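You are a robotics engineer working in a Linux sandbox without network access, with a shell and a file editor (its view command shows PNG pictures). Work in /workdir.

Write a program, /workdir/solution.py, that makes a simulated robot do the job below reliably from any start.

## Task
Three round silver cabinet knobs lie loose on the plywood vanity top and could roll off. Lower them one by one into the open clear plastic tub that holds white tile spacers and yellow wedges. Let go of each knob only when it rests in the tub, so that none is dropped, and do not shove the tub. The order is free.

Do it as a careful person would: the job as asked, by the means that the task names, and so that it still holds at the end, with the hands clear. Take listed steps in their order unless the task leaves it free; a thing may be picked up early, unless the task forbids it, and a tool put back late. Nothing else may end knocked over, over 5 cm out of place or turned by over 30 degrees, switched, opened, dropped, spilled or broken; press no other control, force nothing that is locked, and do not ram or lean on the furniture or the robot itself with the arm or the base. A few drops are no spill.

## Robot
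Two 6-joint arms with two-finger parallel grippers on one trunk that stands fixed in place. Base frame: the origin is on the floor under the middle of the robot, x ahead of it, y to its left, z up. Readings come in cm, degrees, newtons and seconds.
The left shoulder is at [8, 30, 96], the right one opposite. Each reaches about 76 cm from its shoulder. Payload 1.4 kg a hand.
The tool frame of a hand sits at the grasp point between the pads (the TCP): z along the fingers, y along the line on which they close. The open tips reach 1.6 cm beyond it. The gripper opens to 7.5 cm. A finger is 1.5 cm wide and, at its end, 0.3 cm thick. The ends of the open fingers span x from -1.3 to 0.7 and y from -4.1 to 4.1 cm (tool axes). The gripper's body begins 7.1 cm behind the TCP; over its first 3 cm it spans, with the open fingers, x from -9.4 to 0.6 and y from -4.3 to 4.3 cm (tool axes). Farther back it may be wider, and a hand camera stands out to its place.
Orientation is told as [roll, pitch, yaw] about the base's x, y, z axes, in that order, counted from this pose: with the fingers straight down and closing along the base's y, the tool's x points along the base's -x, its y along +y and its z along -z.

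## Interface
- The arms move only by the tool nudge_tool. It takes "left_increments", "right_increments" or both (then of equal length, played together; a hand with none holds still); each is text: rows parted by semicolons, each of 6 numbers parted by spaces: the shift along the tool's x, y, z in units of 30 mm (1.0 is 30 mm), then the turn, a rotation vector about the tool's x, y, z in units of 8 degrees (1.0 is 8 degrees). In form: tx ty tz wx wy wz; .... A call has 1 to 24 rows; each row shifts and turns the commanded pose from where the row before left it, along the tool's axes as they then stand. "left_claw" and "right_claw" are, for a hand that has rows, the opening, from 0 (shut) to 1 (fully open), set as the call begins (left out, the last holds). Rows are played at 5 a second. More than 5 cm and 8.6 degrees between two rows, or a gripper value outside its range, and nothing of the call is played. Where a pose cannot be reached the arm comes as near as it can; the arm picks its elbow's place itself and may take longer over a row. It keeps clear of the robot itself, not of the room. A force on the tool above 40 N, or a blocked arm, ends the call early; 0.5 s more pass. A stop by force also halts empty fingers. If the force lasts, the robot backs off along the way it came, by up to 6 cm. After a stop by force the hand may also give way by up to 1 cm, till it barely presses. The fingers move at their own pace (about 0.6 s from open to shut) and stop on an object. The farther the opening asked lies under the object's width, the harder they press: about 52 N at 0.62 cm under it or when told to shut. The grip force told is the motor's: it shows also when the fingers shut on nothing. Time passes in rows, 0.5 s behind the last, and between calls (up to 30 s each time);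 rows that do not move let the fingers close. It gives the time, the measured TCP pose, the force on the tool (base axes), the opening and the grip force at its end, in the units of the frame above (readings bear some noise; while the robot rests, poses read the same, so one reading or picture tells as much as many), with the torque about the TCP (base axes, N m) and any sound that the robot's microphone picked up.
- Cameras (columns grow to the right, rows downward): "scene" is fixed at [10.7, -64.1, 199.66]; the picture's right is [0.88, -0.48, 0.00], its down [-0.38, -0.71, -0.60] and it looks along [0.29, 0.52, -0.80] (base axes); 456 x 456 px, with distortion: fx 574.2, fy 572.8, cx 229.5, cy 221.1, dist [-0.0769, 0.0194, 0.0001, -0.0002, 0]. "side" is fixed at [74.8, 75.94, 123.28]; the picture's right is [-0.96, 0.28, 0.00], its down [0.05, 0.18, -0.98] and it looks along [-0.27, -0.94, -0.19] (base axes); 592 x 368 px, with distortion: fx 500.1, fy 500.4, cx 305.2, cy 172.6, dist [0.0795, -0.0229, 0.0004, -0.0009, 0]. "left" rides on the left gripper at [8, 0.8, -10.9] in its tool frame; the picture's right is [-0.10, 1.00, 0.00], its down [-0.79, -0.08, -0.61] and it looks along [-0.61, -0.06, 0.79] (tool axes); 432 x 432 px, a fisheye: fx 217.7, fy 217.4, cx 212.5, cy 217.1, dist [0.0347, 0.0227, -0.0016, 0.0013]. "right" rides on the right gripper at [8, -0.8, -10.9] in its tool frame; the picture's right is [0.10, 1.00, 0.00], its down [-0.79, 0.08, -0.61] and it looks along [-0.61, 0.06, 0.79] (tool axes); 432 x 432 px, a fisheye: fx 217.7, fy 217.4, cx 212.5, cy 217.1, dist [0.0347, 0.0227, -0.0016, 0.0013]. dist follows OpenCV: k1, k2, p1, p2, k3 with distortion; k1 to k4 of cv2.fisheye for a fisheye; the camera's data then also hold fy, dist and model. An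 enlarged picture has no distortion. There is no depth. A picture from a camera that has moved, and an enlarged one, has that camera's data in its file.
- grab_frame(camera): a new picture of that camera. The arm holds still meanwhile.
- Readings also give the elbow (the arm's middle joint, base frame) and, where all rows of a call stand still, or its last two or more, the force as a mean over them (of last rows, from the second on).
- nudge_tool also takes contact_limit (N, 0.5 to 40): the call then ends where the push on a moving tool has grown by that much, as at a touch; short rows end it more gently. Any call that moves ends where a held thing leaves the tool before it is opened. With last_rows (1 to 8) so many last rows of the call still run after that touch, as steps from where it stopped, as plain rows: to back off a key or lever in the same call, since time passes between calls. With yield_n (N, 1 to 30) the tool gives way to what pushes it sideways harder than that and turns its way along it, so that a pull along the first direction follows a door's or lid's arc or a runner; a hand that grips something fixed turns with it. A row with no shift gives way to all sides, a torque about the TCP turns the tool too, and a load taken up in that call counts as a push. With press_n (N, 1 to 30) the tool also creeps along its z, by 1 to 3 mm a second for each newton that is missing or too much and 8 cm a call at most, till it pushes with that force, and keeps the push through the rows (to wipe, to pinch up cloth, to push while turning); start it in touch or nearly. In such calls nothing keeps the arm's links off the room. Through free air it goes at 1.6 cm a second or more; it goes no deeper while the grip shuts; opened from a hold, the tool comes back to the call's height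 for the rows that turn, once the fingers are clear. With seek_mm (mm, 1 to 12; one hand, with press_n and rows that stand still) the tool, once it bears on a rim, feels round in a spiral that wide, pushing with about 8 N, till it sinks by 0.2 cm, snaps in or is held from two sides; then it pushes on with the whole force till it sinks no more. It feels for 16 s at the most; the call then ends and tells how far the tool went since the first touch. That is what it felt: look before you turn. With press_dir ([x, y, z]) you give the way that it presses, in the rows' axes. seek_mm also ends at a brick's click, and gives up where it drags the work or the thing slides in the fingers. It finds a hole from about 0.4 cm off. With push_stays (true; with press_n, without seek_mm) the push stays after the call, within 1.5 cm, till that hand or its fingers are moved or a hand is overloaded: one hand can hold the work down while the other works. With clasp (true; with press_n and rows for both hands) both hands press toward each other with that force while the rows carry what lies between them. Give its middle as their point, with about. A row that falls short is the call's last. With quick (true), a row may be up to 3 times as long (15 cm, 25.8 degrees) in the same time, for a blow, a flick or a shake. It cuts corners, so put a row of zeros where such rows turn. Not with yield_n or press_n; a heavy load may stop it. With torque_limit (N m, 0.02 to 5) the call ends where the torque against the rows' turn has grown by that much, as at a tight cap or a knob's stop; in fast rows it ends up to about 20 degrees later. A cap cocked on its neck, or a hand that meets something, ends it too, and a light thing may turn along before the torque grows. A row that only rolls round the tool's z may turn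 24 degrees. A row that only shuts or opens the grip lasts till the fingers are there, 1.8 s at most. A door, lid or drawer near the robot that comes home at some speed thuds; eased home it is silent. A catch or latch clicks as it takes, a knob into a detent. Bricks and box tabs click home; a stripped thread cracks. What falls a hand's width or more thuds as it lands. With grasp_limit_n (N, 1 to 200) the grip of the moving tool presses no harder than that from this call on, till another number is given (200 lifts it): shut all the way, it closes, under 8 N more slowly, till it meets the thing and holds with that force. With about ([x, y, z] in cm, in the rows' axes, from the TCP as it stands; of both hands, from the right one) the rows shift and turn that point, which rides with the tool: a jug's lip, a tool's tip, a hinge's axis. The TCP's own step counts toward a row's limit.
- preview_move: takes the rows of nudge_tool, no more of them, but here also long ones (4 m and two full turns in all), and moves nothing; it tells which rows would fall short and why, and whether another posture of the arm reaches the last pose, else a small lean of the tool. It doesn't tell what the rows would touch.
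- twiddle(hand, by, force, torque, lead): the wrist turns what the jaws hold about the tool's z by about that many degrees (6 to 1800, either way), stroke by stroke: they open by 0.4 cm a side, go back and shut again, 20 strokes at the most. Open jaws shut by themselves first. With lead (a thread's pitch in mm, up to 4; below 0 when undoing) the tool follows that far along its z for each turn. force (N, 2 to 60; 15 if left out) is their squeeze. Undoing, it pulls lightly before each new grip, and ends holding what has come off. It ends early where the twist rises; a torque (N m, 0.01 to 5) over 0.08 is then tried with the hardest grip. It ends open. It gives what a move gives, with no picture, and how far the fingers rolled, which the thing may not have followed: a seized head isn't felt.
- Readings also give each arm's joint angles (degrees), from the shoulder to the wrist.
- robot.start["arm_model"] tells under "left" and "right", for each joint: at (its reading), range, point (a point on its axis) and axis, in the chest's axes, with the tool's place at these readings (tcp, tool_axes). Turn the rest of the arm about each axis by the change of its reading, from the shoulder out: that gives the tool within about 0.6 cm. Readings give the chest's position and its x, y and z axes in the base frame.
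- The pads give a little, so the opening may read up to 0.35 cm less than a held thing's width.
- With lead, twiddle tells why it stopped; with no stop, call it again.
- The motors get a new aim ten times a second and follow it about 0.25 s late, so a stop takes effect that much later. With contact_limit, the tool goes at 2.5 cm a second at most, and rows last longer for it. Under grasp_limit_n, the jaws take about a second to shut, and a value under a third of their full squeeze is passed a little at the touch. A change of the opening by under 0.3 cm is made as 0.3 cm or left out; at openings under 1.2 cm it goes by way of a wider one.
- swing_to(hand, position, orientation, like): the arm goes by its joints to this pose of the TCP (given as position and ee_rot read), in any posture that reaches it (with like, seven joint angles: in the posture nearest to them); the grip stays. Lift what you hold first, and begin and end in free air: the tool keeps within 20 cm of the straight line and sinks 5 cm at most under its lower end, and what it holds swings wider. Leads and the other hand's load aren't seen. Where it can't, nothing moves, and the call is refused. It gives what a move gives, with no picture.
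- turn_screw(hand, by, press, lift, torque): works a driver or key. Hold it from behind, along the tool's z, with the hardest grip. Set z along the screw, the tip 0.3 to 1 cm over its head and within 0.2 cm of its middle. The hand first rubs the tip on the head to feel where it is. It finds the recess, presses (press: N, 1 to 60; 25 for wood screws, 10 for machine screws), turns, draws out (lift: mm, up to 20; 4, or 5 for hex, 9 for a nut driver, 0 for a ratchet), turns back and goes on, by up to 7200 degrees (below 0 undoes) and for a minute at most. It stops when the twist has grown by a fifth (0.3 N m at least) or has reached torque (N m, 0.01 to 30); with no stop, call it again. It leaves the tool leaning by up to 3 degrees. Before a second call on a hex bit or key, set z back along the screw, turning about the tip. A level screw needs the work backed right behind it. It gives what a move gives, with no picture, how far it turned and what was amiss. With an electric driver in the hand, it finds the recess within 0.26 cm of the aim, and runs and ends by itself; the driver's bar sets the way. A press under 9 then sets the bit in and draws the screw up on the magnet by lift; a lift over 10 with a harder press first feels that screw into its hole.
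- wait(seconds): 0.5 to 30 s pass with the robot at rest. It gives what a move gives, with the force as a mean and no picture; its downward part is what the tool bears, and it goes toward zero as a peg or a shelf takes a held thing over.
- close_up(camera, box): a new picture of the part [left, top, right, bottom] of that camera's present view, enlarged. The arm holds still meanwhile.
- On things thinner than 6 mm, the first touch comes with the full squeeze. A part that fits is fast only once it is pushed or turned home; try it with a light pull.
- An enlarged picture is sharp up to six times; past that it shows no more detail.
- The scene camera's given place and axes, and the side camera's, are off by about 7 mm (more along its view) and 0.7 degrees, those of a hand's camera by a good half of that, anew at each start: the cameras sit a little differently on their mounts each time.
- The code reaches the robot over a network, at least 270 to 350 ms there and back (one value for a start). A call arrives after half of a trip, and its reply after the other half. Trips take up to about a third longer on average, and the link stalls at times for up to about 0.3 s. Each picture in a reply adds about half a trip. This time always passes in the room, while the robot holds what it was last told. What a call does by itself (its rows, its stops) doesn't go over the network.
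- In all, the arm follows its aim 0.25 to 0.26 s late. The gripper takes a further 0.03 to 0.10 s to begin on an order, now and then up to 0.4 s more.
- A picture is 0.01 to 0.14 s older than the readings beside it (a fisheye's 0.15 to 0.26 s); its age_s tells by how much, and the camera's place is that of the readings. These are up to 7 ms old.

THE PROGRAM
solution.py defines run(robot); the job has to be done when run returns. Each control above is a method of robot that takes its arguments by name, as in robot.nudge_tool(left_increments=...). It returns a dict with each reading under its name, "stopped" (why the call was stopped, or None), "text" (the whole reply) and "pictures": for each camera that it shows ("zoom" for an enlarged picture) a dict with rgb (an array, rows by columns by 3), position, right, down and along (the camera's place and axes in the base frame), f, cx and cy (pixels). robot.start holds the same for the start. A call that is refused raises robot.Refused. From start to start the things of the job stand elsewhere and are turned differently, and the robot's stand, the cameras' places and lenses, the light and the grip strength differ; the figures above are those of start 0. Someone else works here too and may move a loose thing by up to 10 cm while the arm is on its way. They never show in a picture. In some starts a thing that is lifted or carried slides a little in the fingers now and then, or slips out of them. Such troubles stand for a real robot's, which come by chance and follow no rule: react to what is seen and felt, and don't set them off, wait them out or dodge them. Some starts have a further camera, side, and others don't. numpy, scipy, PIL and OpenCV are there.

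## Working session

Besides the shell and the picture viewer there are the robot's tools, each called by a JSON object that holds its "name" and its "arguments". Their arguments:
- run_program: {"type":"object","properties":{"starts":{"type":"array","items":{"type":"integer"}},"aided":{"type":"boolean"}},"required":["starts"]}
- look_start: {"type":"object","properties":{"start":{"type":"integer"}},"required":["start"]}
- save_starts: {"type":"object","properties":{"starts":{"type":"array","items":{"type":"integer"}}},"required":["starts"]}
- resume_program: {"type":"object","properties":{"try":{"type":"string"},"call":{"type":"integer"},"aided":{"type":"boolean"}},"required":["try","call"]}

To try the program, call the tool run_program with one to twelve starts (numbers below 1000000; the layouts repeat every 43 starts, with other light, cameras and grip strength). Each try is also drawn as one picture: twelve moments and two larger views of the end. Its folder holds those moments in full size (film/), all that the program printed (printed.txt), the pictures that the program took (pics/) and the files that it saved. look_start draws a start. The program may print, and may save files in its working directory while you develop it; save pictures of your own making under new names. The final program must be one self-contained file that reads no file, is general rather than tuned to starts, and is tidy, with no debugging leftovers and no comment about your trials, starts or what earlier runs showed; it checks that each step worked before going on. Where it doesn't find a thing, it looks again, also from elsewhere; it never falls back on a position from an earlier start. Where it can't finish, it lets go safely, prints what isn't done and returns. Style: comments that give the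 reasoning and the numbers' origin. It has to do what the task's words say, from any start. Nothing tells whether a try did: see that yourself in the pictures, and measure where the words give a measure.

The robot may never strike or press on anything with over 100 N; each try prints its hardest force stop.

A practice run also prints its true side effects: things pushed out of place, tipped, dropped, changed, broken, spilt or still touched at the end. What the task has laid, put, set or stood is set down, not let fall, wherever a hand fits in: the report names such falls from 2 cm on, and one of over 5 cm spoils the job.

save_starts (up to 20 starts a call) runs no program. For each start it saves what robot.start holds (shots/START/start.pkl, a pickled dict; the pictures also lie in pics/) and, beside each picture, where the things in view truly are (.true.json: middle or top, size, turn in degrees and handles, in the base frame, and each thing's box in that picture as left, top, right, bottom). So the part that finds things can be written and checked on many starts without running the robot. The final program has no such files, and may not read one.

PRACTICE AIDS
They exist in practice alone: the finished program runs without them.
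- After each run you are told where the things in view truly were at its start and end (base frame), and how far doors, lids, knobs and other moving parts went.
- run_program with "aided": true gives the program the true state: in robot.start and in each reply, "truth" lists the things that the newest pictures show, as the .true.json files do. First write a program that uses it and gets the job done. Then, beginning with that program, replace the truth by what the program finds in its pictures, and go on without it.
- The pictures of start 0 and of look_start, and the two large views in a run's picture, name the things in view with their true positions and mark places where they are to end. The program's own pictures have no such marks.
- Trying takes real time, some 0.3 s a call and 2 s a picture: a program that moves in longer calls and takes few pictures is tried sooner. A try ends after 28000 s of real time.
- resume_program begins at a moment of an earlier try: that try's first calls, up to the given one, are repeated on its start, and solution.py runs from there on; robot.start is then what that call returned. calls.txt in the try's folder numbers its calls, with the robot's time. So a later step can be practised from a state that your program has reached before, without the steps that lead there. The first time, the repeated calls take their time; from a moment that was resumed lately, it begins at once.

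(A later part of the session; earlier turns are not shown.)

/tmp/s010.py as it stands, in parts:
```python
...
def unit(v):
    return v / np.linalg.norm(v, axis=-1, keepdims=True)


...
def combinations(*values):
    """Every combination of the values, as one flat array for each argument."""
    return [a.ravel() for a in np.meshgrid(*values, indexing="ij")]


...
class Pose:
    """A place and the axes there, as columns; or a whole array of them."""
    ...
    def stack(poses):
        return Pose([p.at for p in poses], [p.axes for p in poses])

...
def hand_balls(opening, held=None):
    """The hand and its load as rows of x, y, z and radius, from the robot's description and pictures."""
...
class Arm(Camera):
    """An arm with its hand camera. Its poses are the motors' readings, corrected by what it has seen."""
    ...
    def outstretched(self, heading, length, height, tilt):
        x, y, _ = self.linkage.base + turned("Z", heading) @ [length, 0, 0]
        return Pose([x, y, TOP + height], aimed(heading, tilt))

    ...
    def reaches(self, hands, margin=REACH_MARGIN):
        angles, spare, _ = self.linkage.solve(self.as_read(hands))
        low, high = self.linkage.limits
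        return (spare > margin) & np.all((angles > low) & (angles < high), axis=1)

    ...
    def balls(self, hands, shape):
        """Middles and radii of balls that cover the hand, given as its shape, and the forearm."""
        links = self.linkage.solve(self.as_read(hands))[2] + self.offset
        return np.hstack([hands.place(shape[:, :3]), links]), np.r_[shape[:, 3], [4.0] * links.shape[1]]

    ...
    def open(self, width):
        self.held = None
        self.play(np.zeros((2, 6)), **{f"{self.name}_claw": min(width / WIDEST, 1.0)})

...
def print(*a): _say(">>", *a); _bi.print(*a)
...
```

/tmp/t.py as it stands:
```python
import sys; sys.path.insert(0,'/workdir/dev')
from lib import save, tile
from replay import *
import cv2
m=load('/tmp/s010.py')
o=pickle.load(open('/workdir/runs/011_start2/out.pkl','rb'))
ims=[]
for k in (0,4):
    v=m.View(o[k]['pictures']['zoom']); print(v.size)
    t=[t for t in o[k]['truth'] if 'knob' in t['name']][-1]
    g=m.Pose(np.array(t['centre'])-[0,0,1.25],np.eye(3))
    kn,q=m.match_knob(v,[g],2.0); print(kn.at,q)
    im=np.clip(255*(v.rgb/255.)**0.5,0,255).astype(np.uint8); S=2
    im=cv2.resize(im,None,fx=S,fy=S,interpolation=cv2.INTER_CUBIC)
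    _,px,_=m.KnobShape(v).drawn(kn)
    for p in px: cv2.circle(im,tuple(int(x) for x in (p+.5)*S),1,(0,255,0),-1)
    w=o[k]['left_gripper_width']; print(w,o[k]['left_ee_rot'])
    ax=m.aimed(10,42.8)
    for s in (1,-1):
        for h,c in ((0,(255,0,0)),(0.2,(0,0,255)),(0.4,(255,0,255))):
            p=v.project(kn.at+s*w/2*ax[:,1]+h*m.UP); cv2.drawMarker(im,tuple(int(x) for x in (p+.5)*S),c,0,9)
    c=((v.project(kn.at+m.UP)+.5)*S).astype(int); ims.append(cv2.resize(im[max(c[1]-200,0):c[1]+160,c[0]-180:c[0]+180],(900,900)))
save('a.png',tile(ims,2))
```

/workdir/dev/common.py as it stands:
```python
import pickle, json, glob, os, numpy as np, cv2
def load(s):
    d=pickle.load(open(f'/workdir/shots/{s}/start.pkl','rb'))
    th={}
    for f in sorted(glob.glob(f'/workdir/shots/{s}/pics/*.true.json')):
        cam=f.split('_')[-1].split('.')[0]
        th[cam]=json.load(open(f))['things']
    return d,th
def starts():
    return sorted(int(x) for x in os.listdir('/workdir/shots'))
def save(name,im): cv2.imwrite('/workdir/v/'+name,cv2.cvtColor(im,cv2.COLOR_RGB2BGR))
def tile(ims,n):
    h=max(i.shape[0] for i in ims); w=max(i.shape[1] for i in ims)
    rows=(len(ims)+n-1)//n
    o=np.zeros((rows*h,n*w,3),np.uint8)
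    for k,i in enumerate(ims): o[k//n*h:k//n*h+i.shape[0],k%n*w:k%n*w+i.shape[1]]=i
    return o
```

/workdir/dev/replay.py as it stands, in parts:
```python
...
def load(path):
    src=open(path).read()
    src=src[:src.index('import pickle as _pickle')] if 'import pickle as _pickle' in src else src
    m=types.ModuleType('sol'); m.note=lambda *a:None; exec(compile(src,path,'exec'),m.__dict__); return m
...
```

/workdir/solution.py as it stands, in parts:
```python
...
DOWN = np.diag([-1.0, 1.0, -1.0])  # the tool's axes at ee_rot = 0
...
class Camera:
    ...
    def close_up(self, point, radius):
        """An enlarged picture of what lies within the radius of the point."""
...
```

View /workdir/v/a.png

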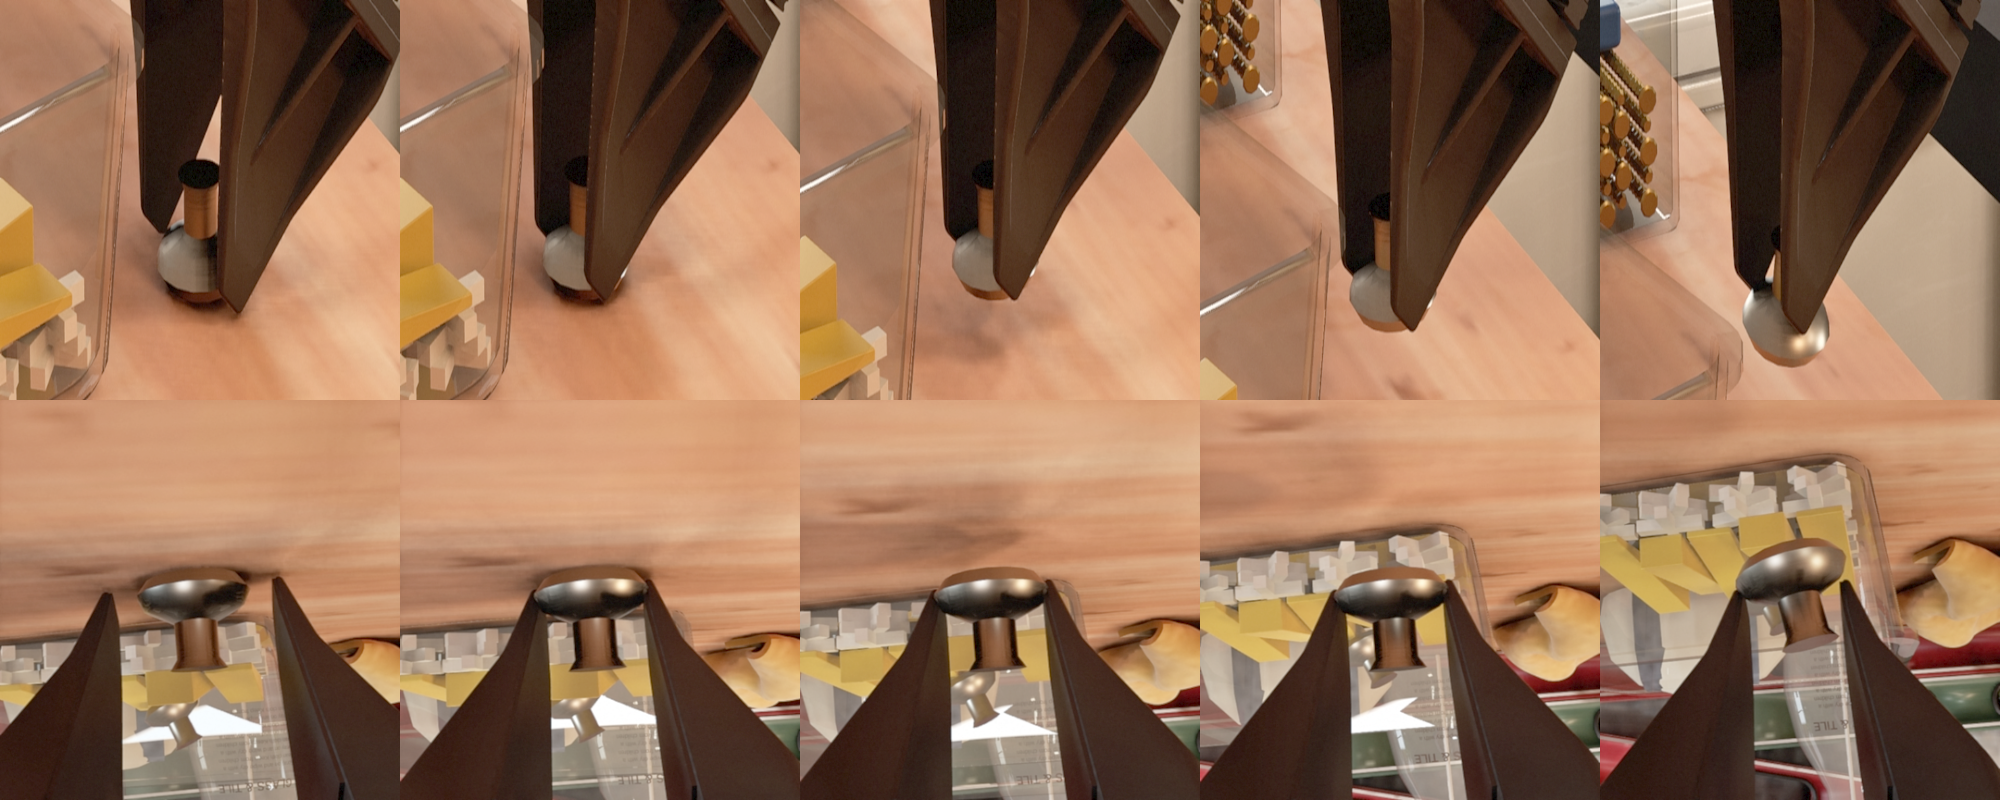

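```bash
cd /workdir/dev; sed -i "s/    w=o\[k\].*/    w={0:4.6,4:2.84}[k]/; s/cv2.resize(im\[max(c\[1\]-200,0):c\[1\]+160,c\[0\]-180:c\[0\]+180\],(900,900))/cv2.resize(cv2.getRectSubPix(im,(400,400),(float(c[0]),float(c[1]))),(900,900))/" /tmp/t.py; python /tmp/t.py
```

```text
[592 373]
[49.23  6.97 89.77] 0.23572018287173457
[592 373]
[49.42  6.89 91.24] 0.2645180679811418
```

View /workdir/v/a.png

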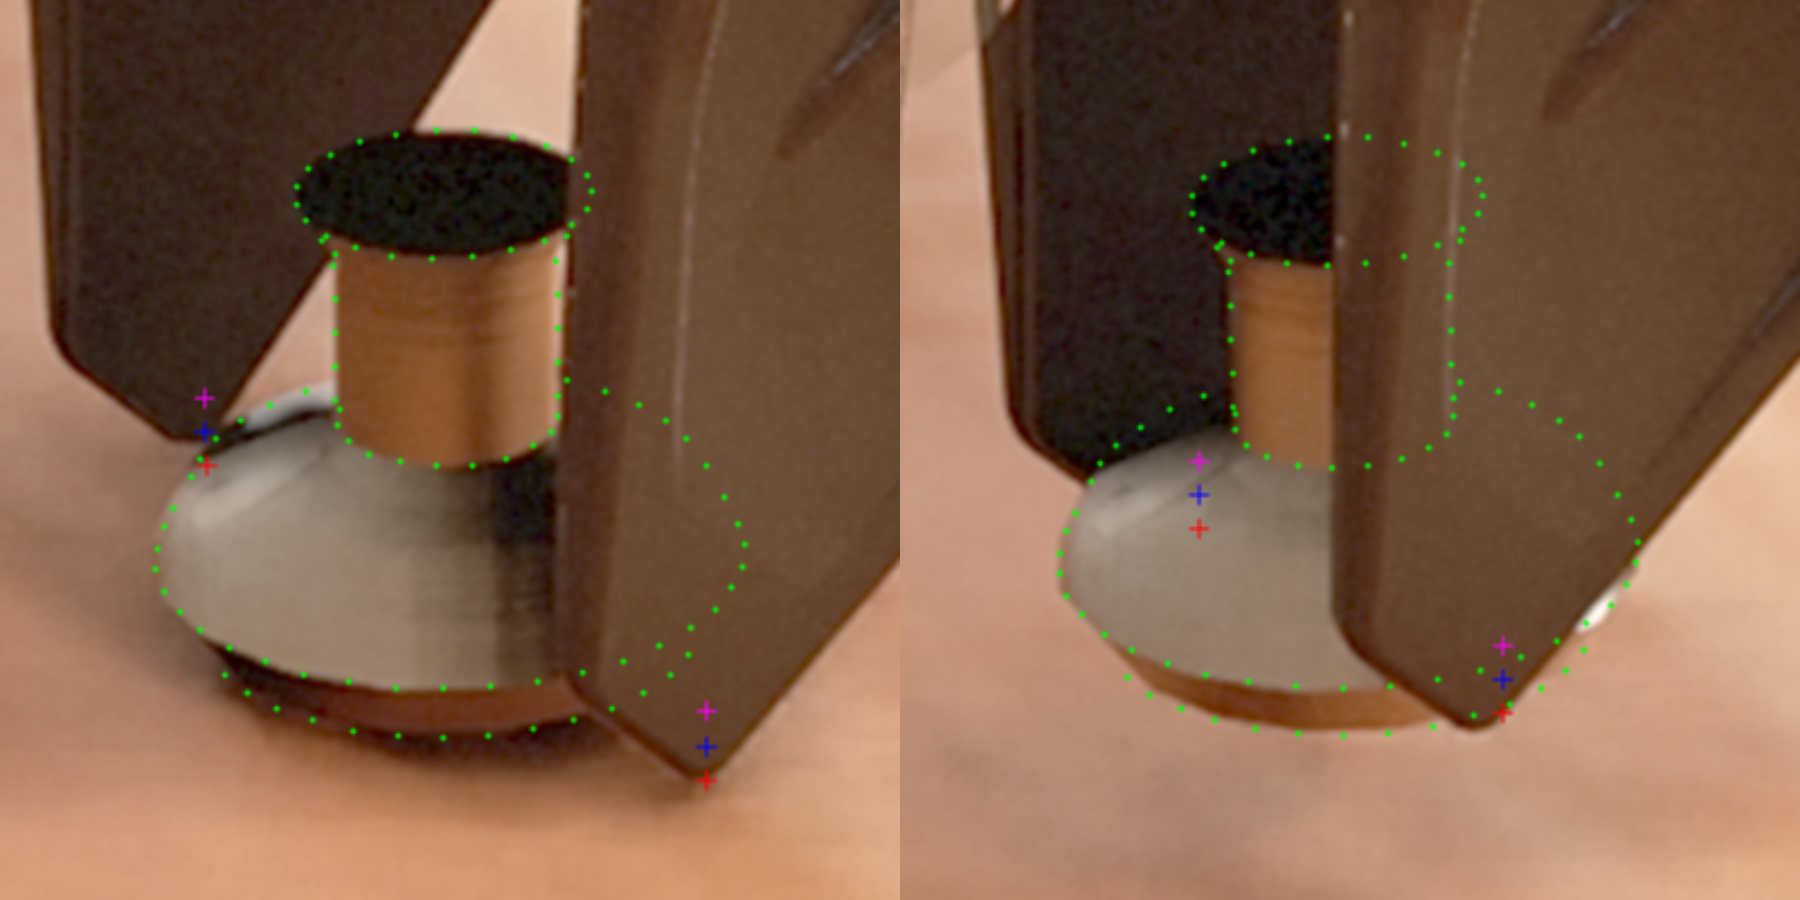

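```bash
cd /workdir; cat > dev/exp_grip.py <<'E'

import pickle
def run(robot):
    r=robot.nudge_tool(left_increments="0 0 0 0 0 0;0 0 0 0 0 0;0 0 0 0 0 0",left_claw=0.0,grasp_limit_n=FORCE); print(r["left_gripper_width"], r["left_gripper_force"])
    def go(d,n):
        axes = Rotation.from_euler("xyz", r["left_ee_rot"], degrees=True).as_matrix() @ DOWN
        v=axes.T@np.array(d,float)/3
        q=robot.nudge_tool(left_increments=";".join(["%f %f %f 0 0 0"%tuple(v)]*n))
        z=robot.close_up(camera="left",box=[140,130,290,280])
        print(q["left_gripper_width"],q["left_gripper_force"],q["left_position"],q["stopped"],q["clock"],[(t['centre'],t.get('tilt')) for t in z['truth'] if 'knob' in t['name'] and t['centre'][0]<55])
        return q["stopped"]
    for d,n in [((0,0,1),4),((0,0,1),3),((0,0,1),3),((0,0,1),3),((0,2,0),5),((0,-2,0),5),((0,2,0),5),((0,-2,0),5),((0,0,-1),8)]:
        if go(d,n): break
E
(cat src/[a-c]_*.py; echo FORCE=4; cat dev/exp_grip.py) > solution.py
```

```text
(no output)
```

{"name": "resume_program", "arguments": {"try": "010_start2", "call": 121, "aided": true}}

```text
start 2: the program ran to its end; ended at 161 s after 5 calls; force stops 0; side effects: none; picture: runs/012_start2/film.png
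truly, at the start (base frame, cm): cabinet knob middle [58.4, 26.0, 90.8], turned 142.0 degrees; clear plastic tub middle [61.2, 5.4, 93.5], turned 14.0 degrees; cabinet knob middle [47.2, -10.0, 90.8], turned 82.0 degrees; cabinet knob middle [49.2, 7.1, 90.8], turned 167.0 degrees; construction screw middle [45.9, -19.5, 90.4], turned -88.0 degrees; construction screw middle [45.9, -19.5, 91.2], turned 92.0 degrees; construction screw middle [45.9, -19.5, 92.0], turned -88.0 degrees; construction screw middle [45.9, -19.5, 92.8], turned 91.0 degrees; construction screw middle [47.0, -20.1, 90.4], turned 92.0 degrees; construction screw middle [45.9, -19.5, 93.6], turned -88.0 degrees; construction screw middle [47.0, -20.1, 91.2], turned -88.0 degrees; construction screw middle [47.0, -20.1, 92.0], turned 92.0 degrees; construction screw middle [47.0, -20.1, 92.8], turned -88.0 degrees; construction screw middle [47.0, -20.1, 93.6], turned 91.0 degrees; construction screw middle [48.0, -19.4, 90.4], turned -89.0 degrees; construction screw middle [48.0, -19.4, 91.2], turned 92.0 degrees
truly, at the end (base frame, cm): cabinet knob middle [58.4, 26.0, 90.8], turned 142.0 degrees; clear plastic tub middle [61.2, 5.4, 93.5], turned 13.0 degrees; cabinet knob middle [63.4, 7.2, 93.7], turned -176.0 degrees; cabinet knob middle [49.1, 6.9, 90.9], turned 165.0 degrees; tile spacer middle [55.8, 8.9, 91.2], turned 14.0 degrees; tile spacer middle [55.9, 8.9, 90.7], turned 36.0 degrees; tile spacer middle [55.8, 9.0, 90.2], turned 53.0 degrees; tile spacer middle [56.5, 5.9, 91.2], turned 26.0 degrees; tile spacer middle [56.6, 5.9, 90.7], turned 36.0 degrees; tile spacer middle [56.5, 5.9, 90.2], turned -7.0 degrees; tile spacer middle [57.3, 2.7, 91.2], turned 9.0 degrees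; tile spacer middle [57.2, 2.9, 90.7], turned -20.0 degrees; tile spacer middle [57.3, 2.9, 90.2], turned -24.0 degrees; tile spacer middle [58.7, 9.7, 91.2], turned 16.0 degrees; levelling wedge middle [60.3, 7.6, 92.2], turned -166.0 degrees; tile spacer middle [58.7, 9.6, 90.7], turned 51.0 degrees
3.99 2.9
2.67 0.1 [49.18, 6.66, 93.29] None 158.2 [([49.2, 7.1, 90.8], 0)]
0.0 19.3 [49.16, 6.69, 94.78] stopped in row 3 (left hand): the held thing left the tool; the commanded pose is now the measured one 160.3 [([49.1, 6.9, 90.9], 0)]
```

```bash
cd /workdir; sed -i 's/^FORCE=.*/FORCE=14/' solution.py
```

```text
(no output)
```

{"name": "resume_program", "arguments": {"try": "010_start2", "call": 121, "aided": true}}

```text
start 2: the program ran to its end; ended at 173 s after 19 calls; force stops 0; side effects: knob is still touched; picture: runs/013_start2/film.png
truly, at the start (base frame, cm): cabinet knob middle [58.4, 26.0, 90.8], turned 142.0 degrees; clear plastic tub middle [61.2, 5.4, 93.5], turned 14.0 degrees; cabinet knob middle [47.2, -10.0, 90.8], turned 82.0 degrees; cabinet knob middle [49.2, 7.1, 90.8], turned 167.0 degrees; construction screw middle [45.9, -19.5, 90.4], turned -88.0 degrees; construction screw middle [45.9, -19.5, 91.2], turned 92.0 degrees; construction screw middle [45.9, -19.5, 92.0], turned -88.0 degrees; construction screw middle [45.9, -19.5, 92.8], turned 91.0 degrees; construction screw middle [47.0, -20.1, 90.4], turned 92.0 degrees; construction screw middle [45.9, -19.5, 93.6], turned -88.0 degrees; construction screw middle [47.0, -20.1, 91.2], turned -88.0 degrees; construction screw middle [47.0, -20.1, 92.0], turned 92.0 degrees; construction screw middle [47.0, -20.1, 92.8], turned -88.0 degrees;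 construction screw middle [47.0, -20.1, 93.6], turned 91.0 degrees; construction screw middle [48.0, -19.4, 90.4], turned -89.0 degrees; construction screw middle [48.0, -19.4, 91.2], turned 92.0 degrees
truly, at the end (base frame, cm): cabinet knob middle [58.4, 26.0, 90.8], turned 142.0 degrees; clear plastic tub middle [61.2, 5.4, 93.5], turned 13.0 degrees; cabinet knob middle [63.4, 7.2, 93.7], turned -176.0 degrees; cabinet knob middle [49.5, 7.2, 93.2], turned 167.0 degrees; tile spacer middle [55.8, 8.9, 91.2], turned 14.0 degrees; tile spacer middle [55.9, 8.9, 90.7], turned 36.0 degrees; tile spacer middle [55.8, 9.0, 90.2], turned 53.0 degrees; tile spacer middle [56.5, 5.9, 91.2], turned 26.0 degrees; tile spacer middle [56.6, 5.9, 90.7], turned 36.0 degrees; tile spacer middle [56.5, 5.9, 90.2], turned -7.0 degrees; tile spacer middle [57.3, 2.7, 91.2], turned 9.0 degrees; tile spacer middle [57.2, 2.9, 90.7], turned -20.0 degrees; tile spacer middle [57.3, 2.9, 90.2], turned -24.0 degrees; tile spacer middle [58.7, 9.6, 90.7], turned 51.0 degrees; levelling wedge middle [60.3, 7.6, 92.2], turned -166.0 degrees; tile spacer middle [58.7, 9.6, 90.2], turned 41.0 degrees
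2.84 14.5
2.84 14.5 [49.13, 6.77, 92.97] None 154.5 [([49.4, 7.1, 92.2], 2)]
2.84 14.1 [49.24, 6.73, 95.26] None 156.4 [([49.5, 7.1, 94.4], 3)]
2.84 12.5 [49.5, 6.68, 98.33] None 158.3 [([49.6, 6.9, 97.0], 8)]
2.81 11.8 [49.61, 6.63, 101.82] None 160.2 [([49.7, 6.9, 100.6], 8)]
2.81 11.6 [49.66, 16.6, 101.53] None 162.5 [([49.7, 16.8, 100.2], 7)]
2.81 11.7 [49.69, 6.68, 102.06] None 164.8 [([49.8, 7.1, 100.8], 8)]
2.81 11.7 [49.7, 16.6, 101.57] None 167.1 [([49.6, 16.8, 100.2], 7)]
2.81 11.4 [49.53, 6.79, 102.11] None 169.4 [([49.7, 7.2, 100.9], 8)]
2.81 11.4 [49.39, 6.72, 94.48] None 172.3 [([49.5, 7.2, 93.2], 8)]
```

```bash
cd /workdir; sed -i 's/^FORCE=.*/FORCE=35/' solution.py
```

```text
(no output)
```

{"name": "resume_program", "arguments": {"try": "010_start2", "call": 121, "aided": true}}

```text
start 2: the program ran to its end; ended at 173 s after 19 calls; force stops 0; side effects: knob is still touched; picture: runs/014_start2/film.png
truly, at the start (base frame, cm): cabinet knob middle [58.4, 26.0, 90.8], turned 142.0 degrees; clear plastic tub middle [61.2, 5.4, 93.5], turned 14.0 degrees; cabinet knob middle [47.2, -10.0, 90.8], turned 82.0 degrees; cabinet knob middle [49.2, 7.1, 90.8], turned 167.0 degrees; construction screw middle [45.9, -19.5, 90.4], turned -88.0 degrees; construction screw middle [45.9, -19.5, 91.2], turned 92.0 degrees; construction screw middle [45.9, -19.5, 92.0], turned -88.0 degrees; construction screw middle [45.9, -19.5, 92.8], turned 91.0 degrees; construction screw middle [47.0, -20.1, 90.4], turned 92.0 degrees; construction screw middle [45.9, -19.5, 93.6], turned -88.0 degrees; construction screw middle [47.0, -20.1, 91.2], turned -88.0 degrees; construction screw middle [47.0, -20.1, 92.0], turned 92.0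 degrees; construction screw middle [47.0, -20.1, 92.8], turned -88.0 degrees; construction screw middle [47.0, -20.1, 93.6], turned 91.0 degrees; construction screw middle [48.0, -19.4, 90.4], turned -89.0 degrees; construction screw middle [48.0, -19.4, 91.2], turned 92.0 degrees
truly, at the end (base frame, cm): cabinet knob middle [58.4, 26.0, 90.8], turned 142.0 degrees; clear plastic tub middle [61.2, 5.4, 93.5], turned 13.0 degrees; cabinet knob middle [63.4, 7.2, 93.7], turned -176.0 degrees; cabinet knob middle [49.7, 7.4, 93.7], turned 167.0 degrees; tile spacer middle [55.8, 8.9, 91.2], turned 14.0 degrees; tile spacer middle [55.9, 8.9, 90.7], turned 36.0 degrees; tile spacer middle [55.8, 9.0, 90.2], turned 53.0 degrees; tile spacer middle [56.5, 5.9, 91.2], turned 26.0 degrees; tile spacer middle [56.6, 5.9, 90.7], turned 36.0 degrees; tile spacer middle [56.5, 5.9, 90.2], turned -7.0 degrees; tile spacer middle [57.3, 2.7, 91.2], turned 9.0 degrees; tile spacer middle [57.2, 2.9, 90.7], turned -20.0 degrees; tile spacer middle [57.3, 2.9, 90.2], turned -24.0 degrees; tile spacer middle [58.7, 9.6, 90.7], turned 51.0 degrees; levelling wedge middle [60.3, 7.6, 92.2], turned -166.0 degrees; tile spacer middle [58.7, 9.6, 90.2], turned 41.0 degrees
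2.84 31.1
2.84 31.1 [49.01, 6.8, 92.99] None 154.0 [([49.3, 7.2, 92.2], 2)]
2.84 30.7 [49.11, 6.8, 95.01] None 156.0 [([49.5, 7.1, 94.3], 3)]
2.84 30.3 [49.38, 6.68, 97.99] None 158.0 [([49.6, 7.0, 97.1], 3)]
2.84 31.1 [49.41, 6.69, 101.43] None 159.9 [([49.7, 7.0, 100.6], 2)]
2.84 31.0 [49.42, 16.66, 101.48] None 162.2 [([49.6, 16.9, 100.6], 3)]
2.84 30.5 [49.47, 6.79, 102.05] None 164.5 [([49.8, 7.3, 101.3], 3)]
2.84 30.9 [49.42, 16.7, 101.48] None 166.7 [([49.7, 16.9, 100.6], 3)]
2.84 30.8 [49.35, 6.86, 102.09] None 169.0 [([49.7, 7.4, 101.3], 3)]
2.84 31.0 [49.25, 6.79, 94.54] None 171.9 [([49.7, 7.4, 93.8], 3)]
```

```bash
cd /workdir; cat > /tmp/t.py <<'E'
import sys; sys.path.insert(0,'/workdir/dev')
from replay import *
import json,glob
m=load('/tmp/s010.py')
K=[]
for s in range(20):
    f=glob.glob(f'/workdir/shots/{s}/pics/*.true.json'); S=set()
    for g in f:
        d=json.load(open(g)); d=d if isinstance(d,list) else d.get('things',d)
        for t in d:
            if 'knob' in t['name']: S.add(tuple(t['centre']))
    K+=list(S)
K=np.array(K); print(len(K),K.min(0),K.max(0))
X,Y=m.combinations(np.arange(38,64,1.),np.arange(-15,36,1.)); P=np.c_[X,Y,0*X+90.5]
class R: pass
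for h,l,z in ((28,22,6.5),(50,25,6.5),(50,22,6.5),(65,24,6.5),(65,24,0),(80,24,6.5)):
    row=[]
    for s in range(20):
        r=R(); r.start=pickle.load(open(f'/workdir/shots/{s}/start.pkl','rb')); eye=np.array(r.start['pictures']['scene']['position']); hid=np.zeros(len(P),bool)
        for n in ('left','right'):
            a=m.Arm(r,n); home=m.Pose.stack([a.outstretched(np.sign(a.linkage.base[1])*h,l,z,5)]); assert a.reaches(home)[0]
            pts,rad=a.balls(home,m.hand_balls(7.5)); pts=pts[0]; links=pts[-8:]
            d=m.unit(links[4]-links[0]); el=links[0]+d*a.linkage.lengths[1]; sh=a.linkage.base.copy(); sh[2]=a.linkage.shoulder[1]
            ex=np.r_[np.linspace(links[0],el,8),np.linspace(el,sh,8)]
            pts=np.r_[pts,ex]; rad=np.r_[np.where(rad>3.5,5.5,np.maximum(rad,1)),[5]*16]
            u=m.unit(P-eye); q=pts-eye; dist=np.linalg.norm(np.cross(u[:,None],q[None]),axis=-1); hid|=(dist<rad+1).any(1)
        row.append(int(100*hid.mean()))
    print(h,l,z,row)
E
python /tmp/t.py
```

```text
60 [ 38.9 -16.2  90.8] [63.6 34.2 90.8]
28 22 6.5 [0, 0, 33, 17, 0, 0, 0, 0, 1, 21, 3, 13, 0, 0, 11, 2, 0, 0, 0, 1]
50 25 6.5 [0, 0, 7, 0, 0, 0, 0, 0, 0, 0, 0, 0, 0, 0, 0, 0, 0, 0, 0, 0]
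50 22 6.5 [0, 0, 7, 0, 0, 0, 0, 0, 0, 0, 0, 0, 0, 0, 0, 0, 0, 0, 0, 0]
65 24 6.5 [0, 0, 0, 0, 0, 0, 0, 0, 0, 0, 0, 0, 0, 0, 0, 0, 0, 0, 0, 0]
65 24 0 [0, 0, 0, 0, 0, 0, 0, 0, 0, 0, 0, 0, 0, 0, 0, 0, 0, 0, 0, 0]
80 24 6.5 [0, 0, 0, 0, 0, 0, 0, 0, 0, 0, 0, 0, 0, 0, 0, 0, 0, 0, 0, 0]
```

```bash
cd /workdir/dev; python - <<'E'
from lib import *
ims=[]
for s,c in ((12,'side'),(10,'side'),(1,'side'),(17,'side'),(8,'scene'),(3,'scene')):
    p=pickle.load(open(f'/workdir/shots/{s}/start.pkl','rb'))['pictures'][c]['rgb']; ims.append(cv2.resize(np.ascontiguousarray(p),(600,440)))
save('a.png',tile(ims,3))
E
```

```text
(no output)
```

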